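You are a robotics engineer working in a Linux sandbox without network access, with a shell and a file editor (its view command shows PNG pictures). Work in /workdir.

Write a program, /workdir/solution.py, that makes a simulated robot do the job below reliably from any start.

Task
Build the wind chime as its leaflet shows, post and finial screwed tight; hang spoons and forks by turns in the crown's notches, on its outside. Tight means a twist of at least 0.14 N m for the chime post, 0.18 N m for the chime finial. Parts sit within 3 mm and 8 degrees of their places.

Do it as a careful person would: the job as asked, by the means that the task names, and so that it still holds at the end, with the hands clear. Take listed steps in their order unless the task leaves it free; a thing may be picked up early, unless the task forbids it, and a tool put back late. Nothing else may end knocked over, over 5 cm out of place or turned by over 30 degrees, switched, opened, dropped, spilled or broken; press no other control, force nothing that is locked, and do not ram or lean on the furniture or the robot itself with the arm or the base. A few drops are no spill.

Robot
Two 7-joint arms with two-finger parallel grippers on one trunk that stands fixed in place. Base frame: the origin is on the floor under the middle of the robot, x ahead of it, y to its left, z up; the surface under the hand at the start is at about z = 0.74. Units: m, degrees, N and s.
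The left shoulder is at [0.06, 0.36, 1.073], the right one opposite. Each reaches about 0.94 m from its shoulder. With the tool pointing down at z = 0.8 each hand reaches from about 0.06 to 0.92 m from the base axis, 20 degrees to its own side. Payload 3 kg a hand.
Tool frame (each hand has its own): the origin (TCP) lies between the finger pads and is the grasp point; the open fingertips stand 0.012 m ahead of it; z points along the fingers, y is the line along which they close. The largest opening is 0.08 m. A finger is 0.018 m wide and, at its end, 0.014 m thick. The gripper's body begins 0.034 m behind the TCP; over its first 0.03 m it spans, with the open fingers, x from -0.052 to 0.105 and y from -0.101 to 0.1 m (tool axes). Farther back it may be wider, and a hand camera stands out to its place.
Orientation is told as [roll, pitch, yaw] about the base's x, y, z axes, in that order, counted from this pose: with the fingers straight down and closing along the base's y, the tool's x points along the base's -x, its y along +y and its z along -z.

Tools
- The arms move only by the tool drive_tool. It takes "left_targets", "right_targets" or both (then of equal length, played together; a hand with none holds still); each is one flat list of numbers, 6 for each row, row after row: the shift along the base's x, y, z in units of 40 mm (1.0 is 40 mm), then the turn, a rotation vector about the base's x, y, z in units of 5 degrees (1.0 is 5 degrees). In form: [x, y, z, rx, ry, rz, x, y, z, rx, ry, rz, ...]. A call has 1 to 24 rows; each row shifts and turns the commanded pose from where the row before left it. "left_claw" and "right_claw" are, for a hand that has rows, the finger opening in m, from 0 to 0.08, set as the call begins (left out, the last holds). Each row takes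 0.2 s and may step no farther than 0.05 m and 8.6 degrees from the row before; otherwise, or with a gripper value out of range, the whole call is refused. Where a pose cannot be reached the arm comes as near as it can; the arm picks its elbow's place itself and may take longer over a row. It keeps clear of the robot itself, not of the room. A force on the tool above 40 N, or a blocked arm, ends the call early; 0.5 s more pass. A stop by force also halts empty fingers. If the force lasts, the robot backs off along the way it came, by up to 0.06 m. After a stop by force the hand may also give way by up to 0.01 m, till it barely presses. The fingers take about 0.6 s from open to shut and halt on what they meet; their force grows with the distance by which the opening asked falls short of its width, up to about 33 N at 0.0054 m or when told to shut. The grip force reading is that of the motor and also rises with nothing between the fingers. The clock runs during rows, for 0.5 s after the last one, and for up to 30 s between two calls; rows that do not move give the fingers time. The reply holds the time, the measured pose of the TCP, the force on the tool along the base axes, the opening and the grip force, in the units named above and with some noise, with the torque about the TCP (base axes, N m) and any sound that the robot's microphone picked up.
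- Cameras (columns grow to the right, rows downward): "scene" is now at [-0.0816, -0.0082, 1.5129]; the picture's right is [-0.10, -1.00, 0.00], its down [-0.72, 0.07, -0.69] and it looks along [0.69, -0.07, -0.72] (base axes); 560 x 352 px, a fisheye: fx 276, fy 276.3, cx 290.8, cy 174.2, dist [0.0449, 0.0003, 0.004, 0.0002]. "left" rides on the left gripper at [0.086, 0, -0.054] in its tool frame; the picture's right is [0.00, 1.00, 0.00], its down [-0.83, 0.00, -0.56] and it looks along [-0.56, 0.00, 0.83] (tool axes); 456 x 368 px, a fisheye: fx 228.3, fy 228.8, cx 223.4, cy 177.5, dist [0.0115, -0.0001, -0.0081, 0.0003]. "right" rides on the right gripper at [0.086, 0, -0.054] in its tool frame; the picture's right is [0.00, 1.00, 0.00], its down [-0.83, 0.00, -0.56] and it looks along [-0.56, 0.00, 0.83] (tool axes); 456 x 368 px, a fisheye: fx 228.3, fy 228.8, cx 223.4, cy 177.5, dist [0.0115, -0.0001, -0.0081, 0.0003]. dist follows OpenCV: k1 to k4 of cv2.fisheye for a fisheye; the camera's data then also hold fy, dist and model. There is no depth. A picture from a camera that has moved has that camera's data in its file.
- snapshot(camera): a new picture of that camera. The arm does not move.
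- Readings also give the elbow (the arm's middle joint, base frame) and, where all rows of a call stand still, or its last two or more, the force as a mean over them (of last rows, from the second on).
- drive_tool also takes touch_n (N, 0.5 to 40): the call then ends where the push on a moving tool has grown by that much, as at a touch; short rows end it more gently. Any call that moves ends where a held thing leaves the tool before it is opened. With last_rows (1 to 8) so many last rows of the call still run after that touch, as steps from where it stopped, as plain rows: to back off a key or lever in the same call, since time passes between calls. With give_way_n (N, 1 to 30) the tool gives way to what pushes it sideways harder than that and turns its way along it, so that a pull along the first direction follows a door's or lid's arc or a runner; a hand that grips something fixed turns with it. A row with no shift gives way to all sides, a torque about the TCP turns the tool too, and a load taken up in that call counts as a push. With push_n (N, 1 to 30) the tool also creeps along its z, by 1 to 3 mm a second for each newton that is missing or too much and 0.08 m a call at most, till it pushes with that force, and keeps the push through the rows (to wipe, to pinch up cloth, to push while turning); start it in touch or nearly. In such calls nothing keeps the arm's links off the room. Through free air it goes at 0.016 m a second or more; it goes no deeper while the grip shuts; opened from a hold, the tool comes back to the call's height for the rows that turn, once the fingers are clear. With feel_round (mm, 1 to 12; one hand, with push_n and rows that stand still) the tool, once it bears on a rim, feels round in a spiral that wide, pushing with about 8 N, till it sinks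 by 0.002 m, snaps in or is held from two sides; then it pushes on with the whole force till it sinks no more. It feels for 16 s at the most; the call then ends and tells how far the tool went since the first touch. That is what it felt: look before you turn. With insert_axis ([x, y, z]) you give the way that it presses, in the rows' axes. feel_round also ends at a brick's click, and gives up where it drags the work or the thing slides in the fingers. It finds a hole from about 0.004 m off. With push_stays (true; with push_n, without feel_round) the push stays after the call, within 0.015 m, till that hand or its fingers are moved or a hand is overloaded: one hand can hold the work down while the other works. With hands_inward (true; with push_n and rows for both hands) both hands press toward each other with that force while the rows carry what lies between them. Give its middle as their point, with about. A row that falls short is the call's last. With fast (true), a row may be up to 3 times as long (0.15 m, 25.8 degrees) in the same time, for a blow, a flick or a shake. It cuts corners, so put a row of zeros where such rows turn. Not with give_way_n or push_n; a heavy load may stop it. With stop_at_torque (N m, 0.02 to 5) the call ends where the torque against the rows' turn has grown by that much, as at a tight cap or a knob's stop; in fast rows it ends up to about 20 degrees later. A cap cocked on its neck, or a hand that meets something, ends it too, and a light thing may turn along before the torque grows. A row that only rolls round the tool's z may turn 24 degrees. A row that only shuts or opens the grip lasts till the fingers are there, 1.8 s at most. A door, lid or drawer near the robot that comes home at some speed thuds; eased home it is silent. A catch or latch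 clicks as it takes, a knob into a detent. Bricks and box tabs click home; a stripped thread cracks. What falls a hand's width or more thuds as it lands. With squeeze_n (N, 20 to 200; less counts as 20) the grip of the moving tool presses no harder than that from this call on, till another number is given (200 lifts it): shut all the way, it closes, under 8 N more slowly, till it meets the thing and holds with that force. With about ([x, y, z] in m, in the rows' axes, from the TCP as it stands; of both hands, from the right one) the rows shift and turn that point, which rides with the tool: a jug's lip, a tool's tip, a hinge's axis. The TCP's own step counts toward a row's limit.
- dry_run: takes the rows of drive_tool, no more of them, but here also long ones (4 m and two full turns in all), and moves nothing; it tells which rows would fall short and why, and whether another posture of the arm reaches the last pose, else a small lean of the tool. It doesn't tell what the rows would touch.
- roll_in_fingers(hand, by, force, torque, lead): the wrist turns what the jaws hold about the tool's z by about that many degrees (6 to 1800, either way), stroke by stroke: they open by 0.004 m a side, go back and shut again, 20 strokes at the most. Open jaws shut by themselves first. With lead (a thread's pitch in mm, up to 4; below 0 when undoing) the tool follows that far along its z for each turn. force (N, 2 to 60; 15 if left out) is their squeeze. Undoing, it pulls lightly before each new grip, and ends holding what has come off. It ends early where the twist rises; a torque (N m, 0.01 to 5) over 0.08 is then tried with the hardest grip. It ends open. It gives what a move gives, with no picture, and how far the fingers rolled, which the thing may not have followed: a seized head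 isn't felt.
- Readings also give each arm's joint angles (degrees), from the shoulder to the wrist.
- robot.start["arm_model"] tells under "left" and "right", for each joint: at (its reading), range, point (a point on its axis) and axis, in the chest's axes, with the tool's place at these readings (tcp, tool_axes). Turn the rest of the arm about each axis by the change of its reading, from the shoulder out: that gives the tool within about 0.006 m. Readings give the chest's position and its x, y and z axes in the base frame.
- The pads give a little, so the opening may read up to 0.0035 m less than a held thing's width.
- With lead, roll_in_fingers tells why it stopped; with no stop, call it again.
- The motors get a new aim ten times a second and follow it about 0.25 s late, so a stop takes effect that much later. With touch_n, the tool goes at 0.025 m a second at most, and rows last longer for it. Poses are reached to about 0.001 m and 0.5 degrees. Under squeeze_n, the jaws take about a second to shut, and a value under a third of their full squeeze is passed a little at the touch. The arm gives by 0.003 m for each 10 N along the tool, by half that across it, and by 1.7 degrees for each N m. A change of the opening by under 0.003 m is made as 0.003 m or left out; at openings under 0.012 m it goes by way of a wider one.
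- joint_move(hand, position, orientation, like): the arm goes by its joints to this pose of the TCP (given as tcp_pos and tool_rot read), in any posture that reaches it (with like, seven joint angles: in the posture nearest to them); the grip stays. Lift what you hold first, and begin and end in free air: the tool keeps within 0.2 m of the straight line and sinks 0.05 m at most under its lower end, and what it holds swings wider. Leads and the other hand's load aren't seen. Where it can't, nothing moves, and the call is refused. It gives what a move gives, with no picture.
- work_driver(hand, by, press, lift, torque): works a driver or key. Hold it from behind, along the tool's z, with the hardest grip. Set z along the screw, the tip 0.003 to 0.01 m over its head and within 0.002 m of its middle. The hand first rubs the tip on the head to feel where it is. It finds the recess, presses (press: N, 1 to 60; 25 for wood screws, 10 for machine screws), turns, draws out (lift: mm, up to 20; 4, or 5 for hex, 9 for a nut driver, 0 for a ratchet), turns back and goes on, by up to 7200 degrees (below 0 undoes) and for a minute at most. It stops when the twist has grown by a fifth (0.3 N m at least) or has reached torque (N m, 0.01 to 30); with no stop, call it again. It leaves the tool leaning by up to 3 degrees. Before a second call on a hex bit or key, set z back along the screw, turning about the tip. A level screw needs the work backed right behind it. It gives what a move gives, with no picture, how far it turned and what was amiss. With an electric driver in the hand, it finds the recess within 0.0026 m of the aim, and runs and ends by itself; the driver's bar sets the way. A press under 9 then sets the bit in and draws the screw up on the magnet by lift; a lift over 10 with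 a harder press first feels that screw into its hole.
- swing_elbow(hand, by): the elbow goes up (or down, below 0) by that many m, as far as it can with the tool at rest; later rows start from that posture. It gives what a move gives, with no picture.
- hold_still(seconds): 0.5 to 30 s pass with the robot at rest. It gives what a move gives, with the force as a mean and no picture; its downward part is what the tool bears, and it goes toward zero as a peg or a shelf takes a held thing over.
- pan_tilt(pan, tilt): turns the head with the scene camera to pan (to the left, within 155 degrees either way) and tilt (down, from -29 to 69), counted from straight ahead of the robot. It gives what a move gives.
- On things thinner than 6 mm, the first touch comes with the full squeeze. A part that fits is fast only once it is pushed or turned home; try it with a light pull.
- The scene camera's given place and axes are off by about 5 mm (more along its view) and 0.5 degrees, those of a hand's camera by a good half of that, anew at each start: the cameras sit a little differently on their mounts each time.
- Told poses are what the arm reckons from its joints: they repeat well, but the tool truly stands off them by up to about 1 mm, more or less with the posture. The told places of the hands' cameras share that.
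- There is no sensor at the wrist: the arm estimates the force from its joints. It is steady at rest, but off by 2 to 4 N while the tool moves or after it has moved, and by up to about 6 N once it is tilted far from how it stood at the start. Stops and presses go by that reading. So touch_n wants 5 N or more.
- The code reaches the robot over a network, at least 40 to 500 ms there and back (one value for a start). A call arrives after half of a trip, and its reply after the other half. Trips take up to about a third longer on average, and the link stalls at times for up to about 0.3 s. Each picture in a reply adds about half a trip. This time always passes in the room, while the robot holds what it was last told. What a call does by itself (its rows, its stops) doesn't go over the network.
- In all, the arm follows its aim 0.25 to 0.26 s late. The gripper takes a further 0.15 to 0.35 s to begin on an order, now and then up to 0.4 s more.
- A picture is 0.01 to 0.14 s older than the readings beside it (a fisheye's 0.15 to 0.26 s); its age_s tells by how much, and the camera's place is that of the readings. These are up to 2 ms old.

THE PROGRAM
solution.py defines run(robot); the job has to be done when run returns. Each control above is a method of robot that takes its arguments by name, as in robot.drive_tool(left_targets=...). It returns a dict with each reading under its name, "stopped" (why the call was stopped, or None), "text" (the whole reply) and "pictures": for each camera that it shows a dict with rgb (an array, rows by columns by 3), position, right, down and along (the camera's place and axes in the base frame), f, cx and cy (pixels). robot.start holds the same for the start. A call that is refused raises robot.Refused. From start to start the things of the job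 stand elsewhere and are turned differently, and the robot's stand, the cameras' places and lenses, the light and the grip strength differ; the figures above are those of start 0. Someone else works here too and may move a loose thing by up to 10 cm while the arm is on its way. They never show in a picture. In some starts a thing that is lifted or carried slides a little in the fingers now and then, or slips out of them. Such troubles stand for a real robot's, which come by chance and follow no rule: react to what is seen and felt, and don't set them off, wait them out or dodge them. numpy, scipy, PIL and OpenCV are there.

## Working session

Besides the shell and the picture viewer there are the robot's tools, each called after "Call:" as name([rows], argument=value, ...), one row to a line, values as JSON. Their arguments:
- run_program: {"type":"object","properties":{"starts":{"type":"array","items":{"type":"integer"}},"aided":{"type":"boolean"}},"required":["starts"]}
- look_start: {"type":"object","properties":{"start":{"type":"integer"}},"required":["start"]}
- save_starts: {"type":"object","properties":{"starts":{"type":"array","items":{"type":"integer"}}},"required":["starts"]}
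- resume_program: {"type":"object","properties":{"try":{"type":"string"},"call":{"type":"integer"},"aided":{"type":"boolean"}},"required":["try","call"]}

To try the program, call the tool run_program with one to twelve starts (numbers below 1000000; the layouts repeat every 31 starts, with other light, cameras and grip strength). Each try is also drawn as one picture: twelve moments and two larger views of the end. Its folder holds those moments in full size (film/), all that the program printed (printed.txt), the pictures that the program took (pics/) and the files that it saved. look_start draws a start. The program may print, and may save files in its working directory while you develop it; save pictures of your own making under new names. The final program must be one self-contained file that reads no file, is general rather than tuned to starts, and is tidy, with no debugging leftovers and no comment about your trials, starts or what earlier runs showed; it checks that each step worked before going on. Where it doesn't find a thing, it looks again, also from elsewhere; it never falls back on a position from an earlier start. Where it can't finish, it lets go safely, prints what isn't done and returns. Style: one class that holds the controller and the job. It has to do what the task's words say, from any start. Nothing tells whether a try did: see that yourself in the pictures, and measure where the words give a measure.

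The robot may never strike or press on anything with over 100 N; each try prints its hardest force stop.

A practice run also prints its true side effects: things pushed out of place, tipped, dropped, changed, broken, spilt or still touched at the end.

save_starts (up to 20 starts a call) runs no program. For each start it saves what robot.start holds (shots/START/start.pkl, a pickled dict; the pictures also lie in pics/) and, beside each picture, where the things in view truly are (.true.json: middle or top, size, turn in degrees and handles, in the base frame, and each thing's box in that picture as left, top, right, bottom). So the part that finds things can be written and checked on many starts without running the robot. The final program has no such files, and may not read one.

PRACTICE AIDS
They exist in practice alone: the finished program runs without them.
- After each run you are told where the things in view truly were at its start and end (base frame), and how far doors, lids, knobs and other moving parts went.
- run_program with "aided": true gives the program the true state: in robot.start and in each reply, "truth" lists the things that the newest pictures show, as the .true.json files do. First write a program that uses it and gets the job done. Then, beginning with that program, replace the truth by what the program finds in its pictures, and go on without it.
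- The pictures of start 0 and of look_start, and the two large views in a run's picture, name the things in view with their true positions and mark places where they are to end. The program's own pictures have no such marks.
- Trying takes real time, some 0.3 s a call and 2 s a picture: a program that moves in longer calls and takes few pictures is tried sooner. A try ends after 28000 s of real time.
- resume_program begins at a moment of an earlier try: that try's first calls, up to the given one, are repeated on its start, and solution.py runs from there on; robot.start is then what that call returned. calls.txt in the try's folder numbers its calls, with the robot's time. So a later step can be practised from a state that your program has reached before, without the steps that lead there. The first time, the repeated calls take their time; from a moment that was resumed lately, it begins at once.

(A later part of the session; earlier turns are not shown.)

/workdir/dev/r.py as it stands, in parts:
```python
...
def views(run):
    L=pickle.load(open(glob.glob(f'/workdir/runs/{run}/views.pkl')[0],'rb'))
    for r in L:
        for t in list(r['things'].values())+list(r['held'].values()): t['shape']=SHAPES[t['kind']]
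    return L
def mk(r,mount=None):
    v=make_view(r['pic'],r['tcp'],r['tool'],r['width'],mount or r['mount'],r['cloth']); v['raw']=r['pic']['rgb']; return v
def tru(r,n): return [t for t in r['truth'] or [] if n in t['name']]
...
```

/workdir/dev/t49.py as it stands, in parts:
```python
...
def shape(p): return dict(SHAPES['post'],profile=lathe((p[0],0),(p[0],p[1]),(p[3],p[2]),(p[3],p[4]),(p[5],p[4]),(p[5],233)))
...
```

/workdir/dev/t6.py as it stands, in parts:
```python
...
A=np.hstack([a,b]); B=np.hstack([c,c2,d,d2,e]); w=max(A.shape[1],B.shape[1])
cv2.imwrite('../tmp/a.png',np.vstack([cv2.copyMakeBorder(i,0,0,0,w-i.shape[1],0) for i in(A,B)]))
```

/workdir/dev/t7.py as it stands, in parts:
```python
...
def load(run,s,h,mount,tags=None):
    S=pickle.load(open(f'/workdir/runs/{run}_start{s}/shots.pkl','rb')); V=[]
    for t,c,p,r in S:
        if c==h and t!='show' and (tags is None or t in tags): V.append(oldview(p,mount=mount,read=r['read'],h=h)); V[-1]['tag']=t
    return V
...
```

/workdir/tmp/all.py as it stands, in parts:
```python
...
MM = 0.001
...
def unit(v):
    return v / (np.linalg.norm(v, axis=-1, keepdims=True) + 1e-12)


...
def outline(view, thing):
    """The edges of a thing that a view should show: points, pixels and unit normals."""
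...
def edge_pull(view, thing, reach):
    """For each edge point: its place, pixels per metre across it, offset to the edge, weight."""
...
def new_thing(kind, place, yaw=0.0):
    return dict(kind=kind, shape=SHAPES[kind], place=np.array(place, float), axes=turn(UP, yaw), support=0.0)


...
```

```bash
cd /workdir && sed -n 258,412p src/f_job.py
```

```text
        def plan(thing, ignore=(name,)):
            return self.part_grip(thing, ignore, leans)

        if "left" not in self.held:
            for _ in range(3):
                if self.make_room(name, plan, foot):
                    break
                self.make_room(name, self.aside_grip, foot)
                self.lay_aside(name, foot)
            self.grasp("left", name, plan)
            part, (tcp, tool) = self.in_hand("left"), self.pose("left")
            if name in ("post", "tube") and stands(part):
                self.things.setdefault("peg of the " + name, new_thing("peg", part["place"]))
            elif name == "post":
                heel = part["place"] - 0.012 * UP
                self.move("left", heel, self.upright(self.attitude("left")[0]), (heel - tcp) @ tool)
            self.shift("left", 0.03 * UP)
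        yaw -= 45 * (self.upright(yaw)[1] > 35)
        self.carry_near("left", self.upright(yaw))
        self.check_held("left")
        return yaw

    def carry_near(self, hand, attitude):
        """Carries the held thing toward the chime as low as it can, so that it would not fall far."""
        tcp, foot = self.pose(hand)[0], self.things["foot"]["place"]
        self.hover(hand, tcp + max(apart(tcp, foot) - 0.19, 0) * heading(bearing(foot - tcp)), attitude)

    def upright(self, yaw):
        """The attitude at which the part in the left hand stands upright."""
        axis = self.held["left"]["axes"][:, 2]
        return yaw, np.degrees(np.arctan2(-axis[0], -axis[2]))

    def sight_tip(self, yaw, height, length):
        """Looks at the stud or the post's tip from two sides, with the next part in the hand."""
        attitude = self.upright(yaw)
        for _ in range(3):
            foot, views = self.things["foot"], []
            shape = dict(profile=lathe((3.9, (height - length) / MM), (3.9, height / MM))) if length else foot["shape"]
            base = stance(*attitude) @ self.held["left"]["place"]
            for aside in (0.055, -0.055):
                self.hover("left", point_of(foot, height + 0.025) - base + aside * heading(yaw + 90), attitude)
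                views.append(self.look("left"))
            tip = refit(views, relocate(views, dict(foot, shape=shape), 2.5, 0.7, count=37), 1, 0.7, reaches=(1.5, 1.5))
            print("  tip", tip["place"].round(4), round(tip["support"], 2))  # DEV
            if tip["support"] > 0.35:
                self.note("foot", dict(foot, place=at_height(tip["place"], foot["place"][2])))
                self.check_held("left")
                return point_of(self.things["foot"], height)
            self.search("left", "foot")
        raise RuntimeError("the chime is not to be seen")

    def peck(self, tip, attitude, level, step):
        """Lowers the held part's bore past an edge at a level under the tip, trying places round about."""
        base, axes = self.held["left"]["place"], turn(UP, attitude[0])
        for way in LATTICE:
            aim = tip + step * axes @ way + (0.0045 - level) * UP
            self.settle("left", aim, None if level or way.any() else attitude, base, pace=0.006)
            self.shift("left", -0.0105 * UP, pace=0.001, touch_n=5)
            reached = self.in_hand("left")["place"]
            print("  peck", level, way[:2].round(1), ((reached - tip) @ axes * 1000).round(1), self.reading["left_wrist_force"], bool(self.reading["stopped"]))  # DEV
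            if tip[2] - reached[2] > level + 0.0023:
                return at_height(reached, tip[2])
            self.shift("left", (aim[2] - reached[2]) * UP)
        self.shift("left", 0.03 * UP)
        raise RuntimeError(f"the {self.held['left']['name']} does not go on")

    def thread(self, name, height, length):
        """Puts a part's bore over the stud or the post's tip; gives the tip and the hand's attitude."""
        yaw = self.take_part(name, height)
        tip = self.sight_tip(yaw, height, length)
        attitude = self.upright(yaw)
        self.move("left", tip + 0.02 * UP, attitude, self.held["left"]["place"])
        return self.peck(tip, attitude, 0, 0.0009), attitude

    def set_on_thread(self, name, height, length):
        """Stands the post or the finial on the first turn of its thread."""
        tip = self.thread(name, height, length)[0]
        self.shift("left", (tip[2] - 0.012 - self.in_hand("left")["place"][2]) * UP, pace=0.001, touch_n=5)
        print("  sunk", (tip - self.in_hand("left")["place"]) * 1000)  # DEV
        if tip[2] - self.in_hand("left")["place"][2] > 0.0108:
            self.shift("left", 0.03 * UP)
            raise RuntimeError(f"the {name} misses its thread")
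        self.release("left")
        self.shift("left", -0.05 * self.pose("left")[1][:, 2])
        self.build_in(name)

    def build_in(self, name):
        """Counts a part as sitting on its seat."""
        yaw = bearing(self.things[name]["axes"][:, 0])
        self.things[name] = new_thing(name.split()[0], point_of(self.things["foot"], SEATS[name] * MM), yaw)
        if name not in self.built:
            self.built.append(name)

    def find_on_post(self, hand, name):
        """Looks for a part at its seat and where it may catch above; tells whether it is on the chime."""
        foot, kind = self.things["foot"], name.split()[0]
        yaw = self.outward(hand, foot["place"])
        self.hover(hand, point_of(foot, POST_TOP + 0.03) - 0.05 * heading(yaw), (yaw, 0), 0.08)
        view = self.look(hand)
        if not self.chime_in_place(view):
            self.search(hand, "foot")
            raise RuntimeError("the chime has been moved")
        foot, seat = self.things["foot"], SEATS[name] * MM
        fits = [refit([view], guess, 1, 3, 0.5 * (kind == "post"), looseness(guess)[1], (5, 4, 3, 2, 2))
                for height in (seat, POST_TOP - LEDGE, POST_TOP)[:1 if kind == "post" else 3]
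                for guess in upright_guesses(kind, point_of(foot, height))]
        part = max(fits, key=lambda thing: thing["support"])
        print("  seat", name, ((part["place"] - point_of(foot, seat)) * 1000).round(1), [round(t["support"], 2) for t in fits])  # DEV
        if name in self.built:
            self.built.remove(name)
        if part["support"] > 0.42:
            self.things[name] = part
            if part["place"][2] < point_of(foot, seat)[2] + (0.012 if kind in ("post", "finial") else 0.006):
                self.build_in(name)
        return part["support"] > 0.42

    def stack_part(self, name):
        """Slides a part down the post to its seat."""
        if name in self.built:
            return
        seat = STACK[name] * MM
        tip, attitude = self.thread(name, POST_TOP, min(POST_TOP - seat, 0.06))
        self.peck(tip, attitude, LEDGE, 0.0005)
        drop = self.in_hand("left")["place"][2] - (tip[2] - POST_TOP + seat) - 0.002
        way = min(drop, self.pose("left")[0][2] - tip[2] + 0.028)
        self.shift("left", -way * UP, pace=0.004, touch_n=10)
        if drop - way > 0.06:
            self.lower_aslant(name, seat + TABLE + 0.025, attitude[0] - 75)
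        else:
            self.lost.append(("left", self.release("left")))
            self.shift("left", (tip[2] + 0.03 - self.pose("left")[0][2]) * UP)
        self.find_lost()
        if name not in self.built:
            raise RuntimeError(f"the {name} is not on its seat")

    def lower_aslant(self, name, lowest, yaw):
        """Tips the hand aside of the post, round the part in its fingers, and takes that down."""
        hand, attitude = "left", (yaw, 58)
        part = self.in_hand(hand)
        tcp, tool = self.pose(hand)
        pivot = point_of(part, min(part["shape"]["profile"][:, 1].max() - 0.004, (tcp - part["place"])[2]))
        self.lost.append((hand, self.let_go(hand)))
        self.move(hand, pivot, attitude, (pivot - tcp) @ tool, spin=3, squeeze_n=20)
        (tcp, tool), boxes = self.pose(hand), hand_boxes(0.04)
        points, way = self.obstacles(["post", name]), 0
        while way < part["place"][2] - lowest and self.room(hand, boxes, tcp - way * UP, tool, points) > 0.008:
            way += 0.005
        self.shift(hand, -way * UP, pace=0.005, touch_n=12)
        self.fingers(hand, 0.04)
        self.shift(hand, 0.03 * UP - 0.07 * heading(yaw), pace=0.02, squeeze_n=200)

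    # ------------------------------------------------------------ screwing

    def straddle(self, height):
        """Brings the open fingers down round what stands on the chime's axis at a height."""
```

```bash
cd /workdir && cat src/c_shapes.py src/d_room.py
```

```text
# ---------------------------------------------------------------- the parts, in mm

def lathe(*profile, bore=False):
    """A turned body from its radii and heights, bottom to top."""
    top = profile[-1][1]
    end = [(4, top), (4, top - 1)] if bore else [(0, top)]
    return np.array([(0, profile[0][1]), *profile, *end], float) * MM


def slab(corners, origin, first, second, thickness):
    """The edges of a flat polygon of some thickness: two ends and two face normals each."""
    first, second = np.array(first, float), np.array(second, float)
    face = np.cross(first, second)
    points = origin + np.array(corners, float) @ [first, second]
    sides = unit(np.cross(np.roll(points, -1, 0) - points, face))
    half, wires = face * thickness / 2, []
    for i, (a, b) in enumerate(zip(points, np.roll(points, -1, 0))):
        wires += [((a + s * half) * MM, (b + s * half) * MM, s * face, sides[i]) for s in (-1, 1)]
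        if thickness > 5:
            wires.append(((a - half) * MM, (a + half) * MM, sides[i - 1], sides[i]))
    return np.array(wires)


def block(middle, size):
    x, y = size[0] / 2, size[1] / 2
    return slab([(-x, -y), (x, -y), (x, y), (-x, y)], np.array(middle), (1, 0, 0), (0, 1, 0), size[2])


def mirrored(half):
    return list(half) + [(-y, z) for y, z in reversed(half)]


def crown_rim():
    """Eight notched sides; the x axis goes through a notch."""
    side = mirrored([(29, 0.5), (29, 13.7), (8.5, 13.7), (6, 8.2)])
    wires = np.vstack([slab(side, 70 * heading(a), heading(a + 90), UP, 2.5) for a in range(0, 360, 45)])
    return wires[np.abs(wires[:, 0, 2] - wires[:, 1, 2]) < 0.01]


def cutlery(lower):
    """A hanging spoon or fork from the top of its handle down; its hook points along x."""
    handle = [(2.4, -84), (2.8, -58), (4.2, -40), (6.5, -22), (7.4, -14), (7, -4), (4.5, 0)]
    wires = slab(mirrored(lower + handle), np.zeros(3), (0, 1, 0), UP, 2.3)
    wires[:, :2, 0] += np.interp(wires[:, :2, 2], [-0.084, -0.058], [0.008, 0])
    return wires


def rack():
    parts = [block((0, 0, 5), (150, 258, 10))]
    for x in (-40, 40):
        parts.append(slab(mirrored([(119, 120), (119, 132.5)]), np.array([x, 0, 0]), (0, 1, 0), UP, 2.5))
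        parts += [block((x, y, 73), (16, 10, 126)) for y in (-124, 124)]
    return np.vstack(parts)


BALL = [(8, 0), (10.2, 2.5), (11.3, 5), (12, 10), (11.3, 15), (10.2, 17.3), (8, 19.6)]
SHAPES = {
    "foot": dict(profile=lathe((68, 0), (68, 6.6), (12, 22), (4, 22), (4, 34)), colour="iron",
                 rings=[(8, (10, 62, 1), (74, 86, -1))]),
    "post": dict(profile=lathe((12, 0), (12, 28), (7.7, 35), (7.7, 50), (3.9, 50), (3.9, 233)), colour="brass",
                 rings=[(z, (0, 3.5, 1), (16, 24, -1)) for z in (20, 45, 90, 140, 190)], half=(0.1165, 0.004)),
    "disc": dict(profile=lathe((41.6, 0), (41.6, 3), (11.8, 3), (11.8, 15.8), bore=True), colour="copper",
                 rings=[(5, (0, 38, 1), (47, 58, -1))]),
    "tube": dict(profile=lathe((7.8, 0), (7.8, 70), bore=True), colour="copper",
                 rings=[(z, (0, 5, 1), (16, 24, -1)) for z in (12, 35, 60)], half=(0.035, 0.008)),
    "bead": dict(profile=lathe(*BALL, bore=True), colour="teal", rings=[(10, (0, 9, 1), (18, 26, -0.7))]),
    "crown": dict(profile=lathe((11.8, 0), (11.8, 18), bore=True), wires=crown_rim(), colour="copper",
                  rings=[(9, (67, 77, 1), (0, 10, 0.4), (84, 95, -1), (30, 58, -0.4))]),
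    "dome": dict(profile=lathe((29.5, 0), (29.5, 1.2), (26.5, 7.5), (19.6, 12.8), (9.8, 15.5), (9.8, 26), bore=True),
                 colour="silver", rings=[(12, (0, 24, 1), (36, 46, -1))]),
    "finial": dict(profile=lathe((8.6, 0), (8.6, 3), (13, 4.6), (13, 14.6), (5, 17.5), (7.3, 24.5), (1.2, 33)),
                   colour="brass", rings=[(10, (0, 11, 1), (24, 32, -1))]),
    "peg": dict(profile=lathe((3.5, 0), (3.5, 16))),
    "board": dict(wires=block((0, 0, 4), (300, 250, 8)), colour="wood", half=(0.15, 0.125)),
    "rack": dict(wires=rack(), colour="wood", half=(0.075, 0.129)),
    "spoon": dict(wires=cutlery([(4, -136), (10, -129), (13.5, -114), (10.5, -99), (3, -92)])),
    "fork": dict(wires=cutlery([(9.5, -136), (10.5, -116), (9.5, -100), (3, -91)])),
}

# Height of the grasp point over a thing's base, and the thing's width there.
GRIPS = {"foot": (37.5, 8), "post": (215, 7.8), "disc": (19, 24), "tube": (68, 16), "bead": (13.5, 23.5),
         "crown": (18.5, 23), "dome": (28, 20), "finial": (11, 26), "spoon": (-6, 14), "fork": (-6, 14)}
# Tilts at which a part may come to rest after a fall.
TILTS = {"disc": [22], "dome": [25], "crown": [9], "bead": [60, 90]}
# What goes on the post, with the height of its base over the foot's.
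STACK = {"disc": 72, "tube": 88, "bead 1": 158, "crown": 178, "bead 2": 196, "dome": 216, "finial": 242}
SEATS = {"post": 22, **STACK}
STUD_TOP, POST_TOP = 0.034, 0.255
# How far the post's ledge lies under its tip, and the finial's knurl over its base.
LEDGE, KNURL = 0.0115, 0.01
# Places round a guess, a step apart, the nearest first.
LATTICE = sorted((a * heading(0) + b * heading(60) for a in range(-3, 4) for b in range(-3, 4) if abs(a + b) < 4),
                 key=lambda place: (round(place @ place), -place[0]))
# The tops of the handles in the rack's axes.
SLOTS = {f"{kind} {k + 1}": MM * np.array([x, y - 54 * k, 160])
         for kind, x, y in (("spoon", -44.5, 94.5), ("fork", 35.5, 67.5)) for k in range(4)}


# ---------------------------------------------------------------- things and the room round them

def new_thing(kind, place, yaw=0.0):
    return dict(kind=kind, shape=SHAPES[kind], place=np.array(place, float), axes=turn(UP, yaw), support=0.0)


def refit(views, thing, shift, rise, tilt=0.0, spin=0.0, reaches=(4, 3, 2, 2, 1.5, 1.5)):
    """A copy of the thing fitted to the views, given how far off it may be (mm and degrees)."""
    thing = dict(thing, slack=slack_of(shift, rise, tilt, spin))
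    fit(views, [thing], reaches)
    return thing


def best_fit(views, trials, last=(3, 2, 2)):
    """Fits several guesses at a thing, the better ones more closely, and gives the best."""
    for reaches, count in (((4, 3), 10), (last, 1)):
        for trial in trials:
            fit(views, [trial], reaches)
        trials = sorted(trials, key=lambda other: other["doubt"] - other["support"])[:count]
    return trials[0]


def relocate(views, thing, step, rise, tilt=0.0, spin=0.0, count=19, lifts=(0,)):
    """Like refit, but from places some mm apart round about, since an outline may catch on the wrong edges."""
    return best_fit(views, [dict(thing, place=thing["place"] + MM * (step * way + lift * UP),
                                 slack=slack_of(step, rise, tilt, spin), doubt=0.02 * np.linalg.norm(way))
                            for way in LATTICE[:count] for lift in lifts])


def resting_pose(views, thing, floor):
    """A copy of a small or flat part fitted to close views, of all the ways in which it may rest on a floor."""
    if thing["kind"] == "finial":
        return dict(finial_pose(views, thing, floor, True), views=views, floor=floor)
    upright = tipped(thing, 0, 0, floor)
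    others = [tipped(thing, *way, floor) for way in itertools.product(range(0, 360, 30), TILTS[thing["kind"]])]
    trials = [dict(guess, place=guess["place"] + MM * (3 * way + 1.5 * UP), slack=slack_of(3, 1.5, *looseness(guess)), doubt=0)
              for guess in others for way in LATTICE[:7]]
    return max(relocate(views, upright, 2, 1.5, *looseness(upright), lifts=(0, 2.5)), best_fit(views, trials),
               key=lambda other: other["support"] + 0.03 * stands(other))


def tint(view, thing):
    """How much of a turned body's place in a view has its colour."""
    points = surface(thing)
    points = points[~hidden_by(dict(thing, shape=dict(profile=thing["shape"]["profile"])), points, view["eye"])]
    inward = np.cross(np.cross(points - thing["place"], thing["axes"][:, 2]), thing["axes"][:, 2])
    total, seen = colour_plan([view], thing["shape"]["colour"], (points + 0.002 * unit(inward))[None])
    return total.sum() / (seen.sum() + 1)


def held_pose(view, thing):
    """A copy of a thing between the fingers fitted to their camera's view; it may have slid down and pivoted."""
    tcp, closing, trials = view["tcp"], view["tool"][:, 1], []
    ahead, play = np.cross(closing, UP), 0 if thing["kind"] == "finial" else 2
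    for slide, pivot in itertools.product(range(-2, 11, 2), np.unique(play * np.arange(-9, 10))):
        swing = turn(closing, pivot)
        place = tcp + swing @ (thing["place"] - tcp) - slide * MM * UP
        shifts = [np.r_[MM * way, 0, 0, 0] for way in (1.5 * UP, 0.2 * closing, 0.2 * ahead)]
        turns = [np.radians(np.r_[np.cross(axis, place - tcp), axis])
                 for axis in (play * closing, 0.6 * ahead, looseness(thing)[1] * UP)]
        trials.append(dict(thing, place=place, axes=swing @ thing["axes"], slack=np.transpose(shifts + turns),
                           doubt=0.004 * abs(slide) + 0.004 * abs(pivot)))
    return best_fit([view], trials, (3, 2, 1.5, 1.5))


def point_of(thing, height):
    return thing["place"] + height * thing["axes"][:, 2]


def grasp_point(thing):
    return point_of(thing, GRIPS[thing["kind"]][0] * MM)


def opening_for(thing):
    return GRIPS[thing["kind"]][1] * MM + 0.016


def stands(thing):
    return thing["axes"][2, 2] > 0.975


def radius_of(thing):
    return np.linalg.norm((surface(thing) - thing["place"]) @ thing["axes"][:, :2], axis=1).max()


def middle_of(thing):
    return point_of(thing, thing["shape"]["profile"][:, 1].max() / 2)


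def tipped(thing, toward, degrees, floor):
    """An upright part tipped toward a heading about its middle, and resting on a floor."""
    other = dict(thing, axes=turn(heading(toward + 90), degrees) @ turn(UP, bearing(thing["axes"][:, 0])))
    other["place"] = other["place"] + middle_of(thing) - middle_of(other)
    return dict(other, place=other["place"] + (floor - surface(other)[:, 2].min()) * UP)


def surface(thing):
    """Points all over a thing."""
    shape = thing["shape"]
    if "surface" not in shape:
        points = [along_wires(shape["wires"], 0.008)[0]] if "wires" in shape else []
        profile = shape.get("profile", [])
        for a, b in zip(profile[1:], profile[2:]):
            for r, z in np.linspace(a, b, int(np.linalg.norm(b - a) / 0.006) + 1, endpoint=False):
                angle = np.linspace(0, 2 * np.pi, int(r / MM) + 4, endpoint=False)
                points.append(np.stack([r * np.cos(angle), r * np.sin(angle), np.full_like(angle, z)], 1))
        shape["surface"] = np.vstack(points)
    return thing["place"] + shape["surface"] @ thing["axes"].T


def hand_boxes(width):
    """The spans along the tool's axes of boxes round one half of a hand and its wrist."""
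    w = width / 2 / MM
    return MM * np.array([
        [(-9, 9), (w, w + 14), (5, 12)], [(-9, 9), (w, w + 24), (-5, 5)],
        [(-11, 11), (w, w + 30), (-12, -5)], [(-11, 11), (w, w + 36), (-34, -12)],
        [(-24, 24), (0, 101), (-50, -34)], [(-32, 32), (0, 101), (-110, -50)],
        [(-52, -24), (0, 18), (-85, -41)], [(24, 96), (0, 20), (-85, -47)], [(96, 115), (0, 20), (-90, -60)],
        [(-55, 55), (0, 55), (-200, -110)], [(-90, 90), (0, 90), (-330, -200)]])


def forearm(shoulder, tcp, tool):
    """The wrist's middle and the forearm's direction, with the elbow over the arm."""
    span = tcp - 0.207 * tool[:, 2] - shoulder
    span -= 0.088 * unit(span - (span @ tool[:, 2]) * tool[:, 2])
    length = np.linalg.norm(span)
    slope = 12 + np.degrees(np.arccos(min((length ** 2 + 0.393 ** 2 - 0.327 ** 2) / (2 * 0.393 * length), 1)))
    return shoulder + span, turn(heading(bearing(span) + 90), slope) @ span / length


def forearm_balls(shoulder, tcp, tool):
    """The middles of balls that fill the forearm, which bulges to one side of the wrist."""
    wrist, along = forearm(shoulder, tcp, tool)
    back_and_aside = [(0, 0), (0, 40), (0, 75), (60, 65), (120, 50), (180, 30), (240, 0)]
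    return wrist - MM * np.dot(back_and_aside, [along, unit(np.cross(along, tool[:, 2]))])


def gap(boxes, tcp, tool, points):
    """The distance from a hand's boxes to the nearest point."""
    local = (points - tcp) @ tool
    local[:, 1] = np.abs(local[:, 1])
    local = local[((local > boxes[..., 0].min(0) - 0.03) & (local < boxes[..., 1].max(0) + 0.03)).all(1)]
    beyond = np.maximum(np.maximum(boxes[..., 0] - local[:, None], local[:, None] - boxes[..., 1]), 0)
    return float(np.sqrt((beyond ** 2).sum(-1).min(initial=0.03 ** 2)))


def corners(boxes, tcp, tool):
    local = np.array([boxes[:, [0, 1, 2], [x, 1, z]] * (1, y, 1) for x in (0, 1) for y in (-1, 1) for z in (0, 1)])
    return tcp + local.reshape(-1, 3) @ tool.T


def in_rack(rack, name):
    """A spoon or fork as it hangs on its rail."""
    return dict(new_thing(name.split()[0], rack["place"] + rack["axes"] @ SLOTS[name]), axes=rack["axes"])


def inside(plate, points):
    """How far points lie within the outline of the board or the rack."""
    local = (points - plate["place"]) @ plate["axes"]
    return (plate["shape"]["half"] - np.abs(local[..., :2])).min(-1)


def looseness(thing):
    """How many degrees a loose thing's tilt and heading may be off from what was last seen."""
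    if not stands(thing):
        return 4, 4
    return {"disc": (4, 0), "dome": (2, 0), "crown": (1, 6), "board": (0, 3), "rack": (0, 3),
            "post": (0.5, 0), "spoon": (2, 2), "fork": (2, 2)}.get(thing["kind"], (0, 0))


def upright_guesses(kind, place):
    return [new_thing(kind, place, yaw) for yaw in range(0, 45 if kind == "crown" else 1, 9)]
```

```bash
cd /workdir && cat src/a_head.py src/b_see.py
```

```text
"""Builds the wind chime of the leaflet and hangs its spoons and forks."""
import contextlib
import itertools

import cv2
import numpy as np
from scipy import linalg, ndimage, spatial
from scipy.spatial.transform import Rotation

MM = 0.001
TABLE = 0.74
GRID = 0.004
UP = np.array([0.0, 0.0, 1.0])
FINGERS_DOWN = np.diag([-1.0, 1.0, -1.0])


# ---------------------------------------------------------------- geometry

def unit(v):
    return v / (np.linalg.norm(v, axis=-1, keepdims=True) + 1e-12)


def turn(axis, degrees):
    return cv2.Rodrigues(np.asarray(axis, float) * np.radians(degrees))[0]


def rotation_vector(matrix):
    return Rotation.from_matrix(matrix).as_rotvec(degrees=True)


def heading(degrees):
    return np.array([np.cos(np.radians(degrees)), np.sin(np.radians(degrees)), 0.0])


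def bearing(v):
    return np.degrees(np.arctan2(v[1], v[0]))


def wrap(degrees, period=360):
    return (degrees + period / 2) % period - period / 2


def at_height(point, z):
    return np.array([point[0], point[1], z])


def apart(a, b):
    return float(np.hypot(a[0] - b[0], a[1] - b[1]))


def stance(yaw=0.0, lean=0.0):
    """Tool axes with the camera looking toward `yaw` and the fingers leaning that way."""
    return turn(UP, yaw) @ turn([0, 1, 0], -lean) @ FINGERS_DOWN


# ---------------------------------------------------------------- pictures

def make_view(picture, tcp, tool, width, mount, cloth=None):
    view = {key: picture[key] for key in ("f", "fy", "cx", "cy", "dist")}
    view["rgb"] = cv2.GaussianBlur(picture["rgb"].astype(np.float32), (0, 0), 0.6)
    view.update(tcp=tcp, tool=tool, width=width, colours={})
    view["cloth"] = cloth_colour(view).astype(np.float32) if cloth is None else cloth
    return mount_view(view, mount)


def mount_view(view, mount):
    view["eye"] = view["tcp"] + view["tool"] @ mount[0]
    view["axes"] = mount[1] @ view["tool"].T
    return view


def project(view, points):
    x, y, z = np.moveaxis((points - view["eye"]) @ view["axes"].T, -1, 0)
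    r = np.hypot(x, y) + 1e-12
    t = np.arctan2(r, z)
    k, s = view["dist"], np.minimum(t, 1.3) ** 2
    scale = t * (1 + s * (k[0] + s * (k[1] + s * (k[2] + s * k[3])))) / r
    return np.stack([view["cx"] + view["f"] * x * scale, view["cy"] + view["fy"] * y * scale], -1)


def sample(image, pixels):
    """Interpolates a picture at an array of pixels with two leading axes."""
    pixels = pixels.astype(np.float32)
    return cv2.remap(image, pixels[..., 0], pixels[..., 1], cv2.INTER_LINEAR,
                     borderMode=cv2.BORDER_REPLICATE)


def in_sight(view, points):
    """Tells which points are in the picture and not behind the camera's own hand."""
    u, v = np.moveaxis(project(view, points), -1, 0)
    rows, columns = view["rgb"].shape[:2]
    seen = (u > 4) & (u < columns - 5) & (v > 4) & (v < rows - 5)
    seen &= np.hypot(u - view["cx"], v - view["cy"]) < view["f"]
    eye = (view["eye"] - view["tcp"]) @ view["tool"]
    ray = (points - view["eye"]) @ view["tool"]
    for x in (0.0105, 0.0, -0.0105):
        share = (x - eye[0]) / np.minimum(ray[..., 0], -1e-6)
        y = np.abs(eye[1] + share * ray[..., 1]) - view["width"] / 2
        z = eye[2] + share * ray[..., 2]
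        rise = np.clip(-0.007 - z, 0, 1)
        finger = (z < 0.0135) & (y > -0.001 + 0.6 * rise) & (y < 0.016 + np.clip(0.005 - z, 0, 0.018))
        seen &= ~((share < 1) & (finger | (z < -0.027)))
    return seen


# ---------------------------------------------------------------- outlines

def lathe_outline(profile, eye, step):
    """Points and tangents of the creases and contours that `eye` sees of a turned body."""
    r, z = profile.T
    along = unit(np.diff(profile, axis=0))
    normal = np.stack([along[:, 1], -along[:, 0]], 1)
    reach, side = np.hypot(eye[0], eye[1]) + 1e-9, np.arctan2(eye[1], eye[0])
    offset = normal[:, 1] * (eye[2] - z[:-1]) - normal[:, 0] * r[:-1]
    points, tangents = [], []
    for i in range(1, len(r) - 1):
        angle = np.linspace(-np.pi, np.pi, max(10, int(2 * np.pi * r[i] / step)), endpoint=False)
        front = normal[i - 1:i + 1, :1] * reach * np.cos(angle) + offset[i - 1:i + 1, None] > 0
        sharp = along[i - 1] @ along[i] < 0.75
        angle = side + angle[front.any(0) if sharp else front[0] != front[1]]
        cos, sin = np.cos(angle), np.sin(angle)
        points.append(np.stack([r[i] * cos, r[i] * sin, np.full_like(cos, z[i])], 1))
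        tangents.append(np.stack([-sin, cos, 0 * cos], 1))
    for i in np.flatnonzero(np.abs(offset) < normal[:, 0] * reach * np.sign(normal[:, 0])):
        count = int(np.linalg.norm(profile[i + 1] - profile[i]) / step + 0.5)
        rz = profile[i] + np.outer((np.arange(count) + 0.5) / max(count, 1), profile[i + 1] - profile[i])
        for sign in (-1, 1) if along[i, 1] > 0 else ():
            angle = side + sign * np.arccos(-offset[i] / (normal[i, 0] * reach))
            spread = np.array([[np.cos(angle), np.sin(angle), 0], [0, 0, 1]])
            points.append(rz @ spread)
            tangents.append(np.tile(along[i] @ spread, (count, 1)))
    points, tangents = np.vstack(points), np.vstack(tangents)
    clear = ~behind_lathe(profile, points, eye)
    return points[clear], tangents[clear]


def behind_lathe(profile, points, eye):
    top = np.argmax(profile[:, 1])
    r, z = profile[1:top + 1].T
    z = np.maximum.accumulate(z) + np.arange(top) * 1e-7
    steps = np.geomspace(0.001, 0.15, 28)[:, None, None]
    path = points + steps * unit(eye - points)
    radius = np.interp(path[..., 2], z, r, left=0, right=0)
    return (np.hypot(path[..., 0], path[..., 1]) < radius - 0.0004).any(0)


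def hidden_by(thing, points, eye):
    """Tells which points lie behind a turned body, or in line with its rim."""
    shape = thing["shape"]
    points, eye = ((place - thing["place"]) @ thing["axes"] for place in (points, eye))
    rim = along_wires(shape["wires"], 0.008)[0] - eye if "wires" in shape else np.zeros((0, 3))
    in_line = unit(points - eye) @ unit(rim).T > np.cos(0.007 / np.linalg.norm(rim, axis=1))
    return behind_lathe(shape["profile"], points, eye) | in_line.any(1)


def along_wires(wires, step):
    """Evenly spaced points and their tangents on straight edges."""
    span = wires[:, 1] - wires[:, 0]
    count = np.maximum(np.linalg.norm(span, axis=1) // step, 1).astype(int)
    index = np.repeat(np.arange(len(wires)), count)
    share = (np.arange(len(index)) - (np.cumsum(count) - count)[index] + 0.5) / count[index]
    return wires[index, 0] + share[:, None] * span[index], unit(span)[index]


def outline(view, thing):
    """The edges of a thing that a view should show: points, pixels and unit normals."""
    shape, place, axes = thing["shape"], thing["place"], thing["axes"]
    eye = (view["eye"] - place) @ axes
    step = max(2.5 * np.linalg.norm(eye) / view["f"], 0.0008)
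    wires = shape.get("wires", np.zeros((0, 4, 3)))
    front = (wires[:, 2:] * (eye - wires[:, :1])).sum(-1) > 0
    points, tangents = along_wires(wires[front[:, 0] != front[:, 1]], step)
    if "profile" in shape:
        clear = ~behind_lathe(shape["profile"], points, eye)
        more = lathe_outline(shape["profile"], eye, step)
        points, tangents = np.vstack([points[clear], more[0]]), np.vstack([tangents[clear], more[1]])
    points, tangents = place + points @ axes.T, tangents @ axes.T
    seen = in_sight(view, points)
    for other in thing.get("behind", ()):
        seen &= ~hidden_by(other, points, view["eye"])
    points, tangents = points[seen], tangents[seen]
    pixels = project(view, points)
    return points, pixels, unit(project(view, points + 1e-4 * tangents) - pixels) @ [[0, 1], [-1, 0]]


def edge_strength(view, pixels, normals, offsets):
    """Colour contrast across each edge point, at the given offsets along its normal."""
    across = pixels[:, None] + offsets[:, None] * normals[:, None]
    half, aside = 0.6 * normals[:, None], normals[:, None] @ [[0, 0.8], [-0.8, 0]]
    a, b = (sample(view["rgb"], across + s * half + aside) + sample(view["rgb"], across + s * half - aside)
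            for s in (-1, 1))
    return np.linalg.norm(a - b, axis=-1) / np.sqrt(np.linalg.norm(a + b, axis=-1) + 60)


def edge_pull(view, thing, reach):
    """For each edge point: its place, pixels per metre across it, offset to the edge, weight."""
    points, pixels, normals = outline(view, thing)
    if len(points) < 3:
        return np.zeros((0, 3)), np.zeros((0, 3)), np.zeros(0), np.zeros(0)
    offsets = np.arange(-np.ceil(reach * 2) - 2, np.ceil(reach * 2) + 3) / 2
    strength = edge_strength(view, pixels, normals, offsets)
    left, middle, right = strength[:, :-2], strength[:, 1:-1], strength[:, 2:]
    peak = (middle >= left) & (middle > right)
    where = offsets[1:-1] + 0.25 * (right - left) / np.maximum(2 * middle - left - right, 1e-6)
    merit = peak * middle / (middle + 0.8) * np.clip(1 - (where / (reach + 0.5)) ** 2, 0, 1) ** 2
    best = np.arange(len(points)), merit.argmax(1)
    gain = np.stack([((project(view, points + 1e-4 * e) - pixels) * normals).sum(1) for e in np.eye(3)], 1)
    return points, gain * 1e4, np.where(merit[best] > 0, where[best], 0), merit[best]


def slack_of(shift, rise, tilt=0.0, spin=0.0):
    """How far a thing may be off, in mm and degrees, as columns of shifts and turns along the base axes."""
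    return np.diag([shift * MM, shift * MM, rise * MM, *np.radians([tilt, tilt, spin])])


def fit(views, things, reaches, mount=None):
    """Moves the things within their slack, and the camera's mount if given, till their outlines lie on the edges."""
    slack = linalg.block_diag(*[thing["slack"] for thing in things], slack_of(4, 4, 0.5, 0.5) * bool(mount))
    moved = np.zeros(len(slack))
    for reach in reaches:
        matrix, target = np.eye(len(slack)), -moved
        for k, thing in enumerate(things):
            merits = []
            for view in views:
                points, gain, offset, merit = edge_pull(view, thing, reach)
                rows = np.zeros((len(points), len(slack)))
                rows[:, 6 * k:6 * k + 6] = np.c_[gain, np.cross(points - thing["place"], gain)]
                rows[:, -6:] = -np.c_[gain @ view["tool"], np.cross(points - view["eye"], gain) @ view["tool"]]
                rows = rows @ slack
                weight = merit * 150 / (len(points) + 50)
                matrix += rows.T @ (rows * weight[:, None])
                target = target + rows.T @ (weight * offset)
                merits.append(merit)
            merits = np.concatenate(merits)
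            thing["support"] = float(merits.sum() / max(len(merits), 15))
        change = np.linalg.solve(matrix, target)
        moved += change
        change = (slack @ change).reshape(-1, 2, 3)
        for thing, (shift, spin) in zip(things, change):
            thing["place"] = thing["place"] + shift
            thing["axes"] = cv2.Rodrigues(spin)[0] @ thing["axes"]
        if mount:
            mount[:] = mount[0] + change[-1, 0], mount[1] @ cv2.Rodrigues(change[-1, 1])[0].T
            for view in views:
                mount_view(view, mount)


# ---------------------------------------------------------------- searching

def colour_map(view, colour):
    """How much each pixel looks like one of the job's materials, from 0 to 1."""
    if colour not in view["colours"]:
        red, green, blue = np.moveaxis(np.log(view["rgb"] + 4) - view["cloth"], -1, 0)
        u, v = red - green, blue - green
        margins = {
            "cloth": [0.11 - np.abs(u), 0.13 - np.abs(v), green + 0.9],
            "wood": [u - 0.14, 0.46 - u, -0.11 - v, v + 0.45, green],
            "teal": [-0.2 - u],
            "copper": [u + 0.33 * v - 0.33],
            "brass": [-0.2 - v - 0.8 * u, -0.25 - v],
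            "silver": [u + v - 0.08, 0.36 - u, u + 0.1, green + 0.3],
            "iron": [u + v - 0.08, 0.36 - u, u, 0.05 - green],
        }[colour]
        view["colours"][colour] = np.clip(0.5 + np.min(margins, axis=0) / 0.08, 0, 1).astype(np.float32)
    return view["colours"][colour]


def cloth_colour(view):
    """The logarithm of the green table top's colour, to judge the other colours by."""
    logs = np.log(view["rgb"] + 4).reshape(-1, 3)
    u, v = logs[:, 0] - logs[:, 1], logs[:, 2] - logs[:, 1]
    green = (np.abs(u + 0.02) < 0.18) & (np.abs(v + 0.2) < 0.2) & (u + v < -0.11) & (logs[:, 1] > 3.6)
    return np.median(logs[green], axis=0) if green.sum() > 500 else np.log([95, 95, 78])


def ground_grid(low, high, step):
    x, y = (np.arange(a, b + step / 2, step) for a, b in zip(low, high))
    return np.stack(np.meshgrid(x, y, [0.0], indexing="ij"), -1)[:, :, 0]


def colour_plan(views, colour, points):
    """Sums over the views how much a grid of points has the colour, and how often it is seen."""
    seen = [in_sight(view, points).astype(np.float32) for view in views]
    shown = [sample(colour_map(view, colour), project(view, points)) for view in views]
    return np.sum(np.multiply(seen, shown), axis=0), np.sum(seen, axis=0)


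def peaks(score, size, count):
    found = np.argwhere((score == ndimage.maximum_filter(score, size)) & (score > 0.12))
    return sorted(map(tuple, found), key=lambda index: -score[index])[:count]


def round_candidates(views, shape, low, high, count):
    """Places between two corners where the colours lie as a round part's would."""
    step, border = 0.003, 0.1
    grid = ground_grid(np.subtract(low, border), np.add(high, border), step)
    radius = np.hypot(*np.mgrid[-32:33, -32:33]) * step / MM
    score = 0
    for z, *rings in shape["rings"]:
        total, seen = colour_plan(views, shape["colour"], grid + (TABLE + 0.004 + z * MM) * UP)
        for inner, outer, weight in rings:
            kernel = ((radius >= inner) & (radius <= outer)).astype(np.float32)
            kernel /= kernel.sum()
            score = score + weight * cv2.filter2D(total, -1, kernel) / (cv2.filter2D(seen, -1, kernel) + 0.3)
    score = score * ((grid[..., :2] >= low) & (grid[..., :2] <= high)).all(-1) / len(shape["rings"])
    return [(grid[index], score[index]) for index in peaks(score, 9, count)]


def oblong_candidates(views, shape, low, high, count):
    """Places and headings at which an oblong of the shape's size and colour lies."""
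    step, border = 0.004, 0.22
    grid = ground_grid(np.subtract(low, border), np.add(high, border), step) + (TABLE + 0.009) * UP
    total, seen = colour_plan(views, shape["colour"], grid)
    if shape["colour"] == "wood":
        total = (total - colour_plan(views, "cloth", grid)[0]) / 2
    offsets = np.moveaxis(np.mgrid[-55:56, -55:56], 0, -1) * step
    yaws, scores = np.arange(-90, 90, 3.0), []
    for yaw in yaws:
        beyond = (np.abs(offsets @ turn(UP, yaw)[:2, :2]) - shape["half"]).max(-1)
        inner, outer = (np.abs(beyond + middle) < 0.01 for middle in (0.01, -0.01))
        scores.append(cv2.filter2D(total / (seen + 0.3), -1, inner / inner.sum() - outer / outer.sum()))
    score = np.max(scores, axis=0) * ((grid[..., :2] >= low) & (grid[..., :2] <= high)).all(-1)
    best = np.argmax(scores, axis=0)
    return [(at_height(grid[index], TABLE), yaws[best[index]], score[index]) for index in peaks(score, 13, count)]


# ---------------------------------------------------------------- silhouettes

CELL, CELLS = 0.0007, 96


def colour_window(view, colour, middle):
    """A square facing the camera round a point: the eye, the axes, where it has the colour, where it is seen."""
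    along = unit(middle - view["eye"])
    across = unit(np.cross(view["axes"][1], along))
    axes = np.array([across, np.cross(along, across), along])
    cells = middle + (np.stack(np.meshgrid(*[np.arange(CELLS)] * 2), -1) - CELLS / 2) * CELL @ axes[:2]
    mask = sample(colour_map(view, colour), project(view, cells)) > 0.5
    mask = ndimage.binary_opening(ndimage.binary_fill_holes(ndimage.binary_closing(mask, iterations=3)), iterations=2)
    return view["eye"], axes * [[1], [1], [CELL / np.linalg.norm(middle - view["eye"])]], mask, in_sight(view, cells)


def rings_of(thing):
    angle = np.linspace(0, 2 * np.pi, 16, endpoint=False)
    r, z = thing["shape"]["profile"][1:, :, None].transpose(1, 0, 2)
    r = r - CELL / 2
    return thing["place"] + np.stack([r * np.cos(angle), r * np.sin(angle), z + 0 * angle], -1) @ thing["axes"].T


def overlap(windows, thing):
    """The share of a turned body's silhouettes and the windows' coloured patches that they have in common."""
    rings, common, total = rings_of(thing), 0, 200
    for eye, axes, mask, seen in windows:
        local = (rings - eye) @ axes.T
        cells = ((local[..., :2] / local[..., 2:] + CELLS / 2) * 16).astype(np.int32)
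        shadow = np.zeros((CELLS, CELLS), np.uint8)
        for pair in zip(cells, cells[1:]):
            cv2.fillConvexPoly(shadow, cv2.convexHull(np.vstack(pair)), 1, shift=4)
        common += np.count_nonzero(shadow & mask & seen)
        total += np.count_nonzero((shadow | mask) & seen)
    return common / total


def rested(thing, pose, floor):
    """The finial on a floor, from the place of its knurl's middle and its axis's bearing and tilt."""
    axes = turn(UP, pose[2]) @ turn([0, 1, 0], pose[3])
    thing = dict(thing, place=at_height(pose, 0) - KNURL * axes[:, 2], axes=axes, pose=np.array(pose))
    return dict(thing, place=thing["place"] + (floor - rings_of(thing)[:4, :, 2].min()) * UP)


def finial_pose(views, thing, floor, anew):
    """Fits the finial, whose glints mislead an outline, by its silhouette; `anew` tries all ways it may rest."""
    middle = thing["place"] + KNURL * thing["axes"][:, 2]
    windows = [colour_window(view, "brass", middle) for view in views]
    ways = [(0, 0), *itertools.product(range(0, 360, 30), (90, 119))] if anew else [thing["pose"][2:]]
    things = [rested(thing, (*middle[:2], *way), floor) for way in ways]
    for step, count in ((3, 5), (1.5, 2), (0.7, 1), (0.3, 1)):
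        for thing in things:
            best, before = overlap(windows, thing), -1
            steps = step * np.diag([MM, MM, 4, 3])[:{0: 2, 90: 3}.get(thing["pose"][3], 4)]
            while best > before + 0.002:
                before = best
                for change in np.vstack([steps, -steps]):
                    trial = rested(thing, thing["pose"] + change, floor)
                    merit = overlap(windows, trial)
                    if merit > best and (change[3] == 0 or 100 < trial["pose"][3] < 123):
                        best = merit
                        thing.update(trial)
            thing["support"] = best ** 2
        things.sort(key=lambda other: -other["support"])
        things = [other for k, other in enumerate(things) if k < count or not other["pose"][3]]
    return things[0]
```

```bash
cd /workdir/dev && cat t52.py; cat r.py; cat ed.py; ls ../runs | tail -30 | tr '\n' ' '
```

```text
from r import *
import pickle
def multi(groups,mount,reaches=(3,3,2,2,1.5,1.5,1.5)):
    # groups: (views, thing); joint mount fit
    for reach in reaches:
        H=np.diag(1/np.r_[[6*MM]*3,[np.radians(1)]*3]**2); g=np.zeros(6); sol=[]
        for V,t in groups:
            A=np.zeros((12,12)); b=np.zeros(12)
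            for v in V:
                mount_view(v,mount); P,G,o,m=edge_pull(v,t,reach)
                if not len(P): continue
                J=np.c_[G,np.cross(P-t['place'],G),-G@v['tool'],-np.cross(P-v['eye'],G)@v['tool']]; w=m*150/(len(P)+50)
                A+=J.T@(J*w[:,None]); b+=J.T@(w*o)
            pr=1/t['sig']**2; A[:6,:6]+=np.diag(pr); b[:3]-=pr[:3]*(t['place']-t['p0'])
            I=np.linalg.inv(A[:6,:6]); H+=A[6:,6:]-A[6:,:6]@I@A[:6,6:]; g+=b[6:]-A[6:,:6]@I@b[:6]; sol.append((I,A,b))
        d=np.linalg.solve(H,g)
        for (V,t),(I,A,b) in zip(groups,sol):
            e=I@(b[:6]-A[:6,6:]@d); t['place']=t['place']+e[:3]; t['axes']=cv2.Rodrigues(e[3:])[0]@t['axes']
        mount=[mount[0]+d[:3],mount[1]@cv2.Rodrigues(d[3:])[0].T]
    return mount
if __name__=='__main__':
  out={}
  for run in sorted(glob.glob('/workdir/runs/03[01]_start*')):
    run=run.split('/')[-1]; L=views(run); G=[]; m0=None
    for i,r in enumerate(L):
        last=r['stage'].split('/')[-1]
        if last.startswith('close_in left') and L[i-1]['stage']!=r['stage'] and last.split()[2] in('disc','tube','bead','dome','crown') and i+2<len(L) and L[i+2]['stage']==r['stage']:
            name=' '.join(last.split()[2:]); t=dict(L[i+2]['things'][name]); T_=[x for q in L[i:i+3] for x in tru(q,name.split()[0]) if apart(x['centre'],t['place'])<0.005 and x['tilt']%180==0]
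            if not T_: continue
            t['place']=t['p0']=np.r_[T_[0]['centre'][:2],T_[0]['foot_top_z'][0]]; t['sig']=np.r_[.5*MM,.5*MM,.3*MM,1e-3,1e-3,.05]
            G.append(([mk(q) for q in L[i:i+3]],t)); m0=r['mount']
    if len(G)<4: continue
    S=[r for r in L if r['stage']=='/survey' and r['hand']=='left']
    for name in('crown','tube'):
        t=dict(L[len(S)]['things'][name]); T_=[x for q in S for x in tru(q,name)]
        t['place']=t['p0']=np.r_[T_[0]['centre'][:2],T_[0]['foot_top_z'][0]]; t['sig']=np.r_[.5*MM,.5*MM,.3*MM,1e-3,1e-3,.05]; G.append(([mk(q) for q in S],t))
    m=multi(G,list(m0),(5,4,3,3,2,2,1.5,1.5,1.5)); out[run]=m
    print(run[-11:],len(G),(m[0]*1000).round(1),((m0[0]-m[0])*1000).round(1),rotation_vector(m0[1].T@m[1]).round(2))
  pickle.dump(out,open('../tmp/true_mounts.pkl','wb'))
from v import *
def views(run):
    L=pickle.load(open(glob.glob(f'/workdir/runs/{run}/views.pkl')[0],'rb'))
    for r in L:
        for t in list(r['things'].values())+list(r['held'].values()): t['shape']=SHAPES[t['kind']]
    return L
def mk(r,mount=None):
    v=make_view(r['pic'],r['tcp'],r['tool'],r['width'],mount or r['mount'],r['cloth']); v['raw']=r['pic']['rgb']; return v
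def tru(r,n): return [t for t in r['truth'] or [] if n in t['name']]
def raw(r,k=1): return cv2.resize(np.ascontiguousarray(r['pic']['rgb'][::-1,::-1,::-1]),None,fx=k,fy=k)
import re,glob
def _p(path): return glob.glob('/workdir/src/'+path.replace('.py','')+'*.py')[0]
def sub(path, old, new):
    path=_p(path); s=open(path).read(); assert s.count(old)==1,(path,s.count(old),old[:70]); open(path,'w').write(s.replace(old,new))
def method(path, name, new):
    """replace a whole method (or function) by name"""
    path=_p(path); s=open(path).read()
    m=re.search(r'^( *)def %s\(' % name, s, re.M); ind=m.group(1)
    e=re.compile(r'^(?: {0,%d})\S' % len(ind), re.M).search(s, s.index('\n', m.start())+1)
    end=e.start() if e else len(s)
    tail=s[m.start():end]; blanks=tail[len(tail.rstrip('\n')):]
    open(path,'w').write(s[:m.start()]+(new.strip('\n')+blanks if new.strip() else '')+s[end:])
027_start8 027_start9 028_start12 029_start7 030_start14 030_start15 030_start16 030_start17 030_start18 030_start19 030_start20 030_start21 030_start22 030_start23 030_start24 030_start25 031_start0 031_start1 031_start14 031_start15 031_start20 031_start21 031_start24 031_start26 031_start27 031_start28 031_start29 031_start30 032_start24 033_start24 
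```

```bash
cd /workdir/dev && cat > t53.py <<'EOF'
from r import *
import pickle
TM=pickle.load(open('../tmp/true_mounts.pkl','rb'))
# per-crease residual with true mounts: solve dr,dz for each ring
rings={'rimbot':(68,0),'rimtop':(68,6.6),'boss':(12,22),'studtop':(4,34)}
acc={k:[] for k in rings}
ims=[]
for run,m in TM.items():
    L=views(run)
    S=[r for r in L if 'study_foot left' in r['stage'].split('/')[-1]]
    if len(S)<4: continue
    S=S[-4:]
    T_=[x for q in S for x in tru(q,'foot')]
    if not T_: continue
    t=new_thing('foot',np.r_[T_[0]['centre'][:2],T_[0]['foot_top_z'][0]])
    V=[mk(q,m) for q in S]
    out=[]
    for k,(r0,z0) in rings.items():
        A=[];b=[];w=[]
        for v in V:
            P,G,o,mm=edge_pull(v,t,3)
            loc=P-t['place']; rr=np.hypot(loc[:,0],loc[:,1])
            s=(abs(rr-r0*MM)<2e-4)&(abs(loc[:,2]-z0*MM)<2e-4)
            rad=unit(loc*[1,1,0])
            A.append(np.c_[(G*rad).sum(1),G[:,2]][s]); b.append(o[s]); w.append(mm[s])
        A=np.vstack(A);b=np.concatenate(b);w=np.concatenate(w)
        if len(b)<5: out.append('-'); continue
        d=np.linalg.solve(A.T@(A*w[:,None])+np.eye(2)*1e4,A.T@(w*b))*1000
        acc[k].append([*d,w.mean(),len(b)])
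    if len(ims)<2: ims.append((V,t,S))
for k in acc: print(k,np.round(np.mean(acc[k],0),2),np.round(np.std(acc[k],0),2))
V,t,S=ims[0]
import cv2
tiles=[]
for v,q in zip([V[1],V[3]],[S[1],S[3]]):
    im=cv2.resize(np.ascontiguousarray(q['pic']['rgb'][:,:,::-1]),None,fx=4,fy=4,interpolation=cv2.INTER_CUBIC)
    im=np.clip(im*1.8,0,255).astype(np.uint8)
    P,px,n=outline(v,t)
    for p in px: cv2.circle(im,tuple(np.int32((p+.5)*4)),1,(0,0,255),-1)
    c=np.int32(px.mean(0)*4); tiles.append(im[max(c[1]-400,0):max(c[1]-400,0)+800,max(c[0]-450,0):max(c[0]-450,0)+900][::-1,::-1])
h=min(x.shape[0] for x in tiles)
cv2.imwrite('../tmp/a.png',np.hstack([x[:h] for x in tiles]))
EOF
python t53.py
```

```text
rimbot [ -0.51   0.11   0.56 226.71] [ 0.18  0.52  0.08 13.43]
rimtop [ -0.28   0.18   0.65 911.47] [ 0.13  0.26  0.03 43.74]
boss nan nan
studtop [-0.2  -0.38  0.59 52.  ] [0.14 0.13 0.05 2.77]
numpy/_core/fromnumeric.py:3860: RuntimeWarning: Mean of empty slice.
  return _methods._mean(a, axis=axis, dtype=dtype,
numpy/_core/_methods.py:144: RuntimeWarning: invalid value encountered in scalar divide
  ret = ret.dtype.type(ret / rcount)
numpy/_core/_methods.py:222: RuntimeWarning: Degrees of freedom <= 0 for slice
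  ret = _var(a, axis=axis, dtype=dtype, out=out, ddof=ddof,
numpy/_core/_methods.py:180: RuntimeWarning: invalid value encountered in divide
  arrmean = um.true_divide(arrmean, div, out=arrmean,
numpy/_core/_methods.py:214: RuntimeWarning: invalid value encountered in scalar divide
  ret = ret.dtype.type(ret / rcount)
```

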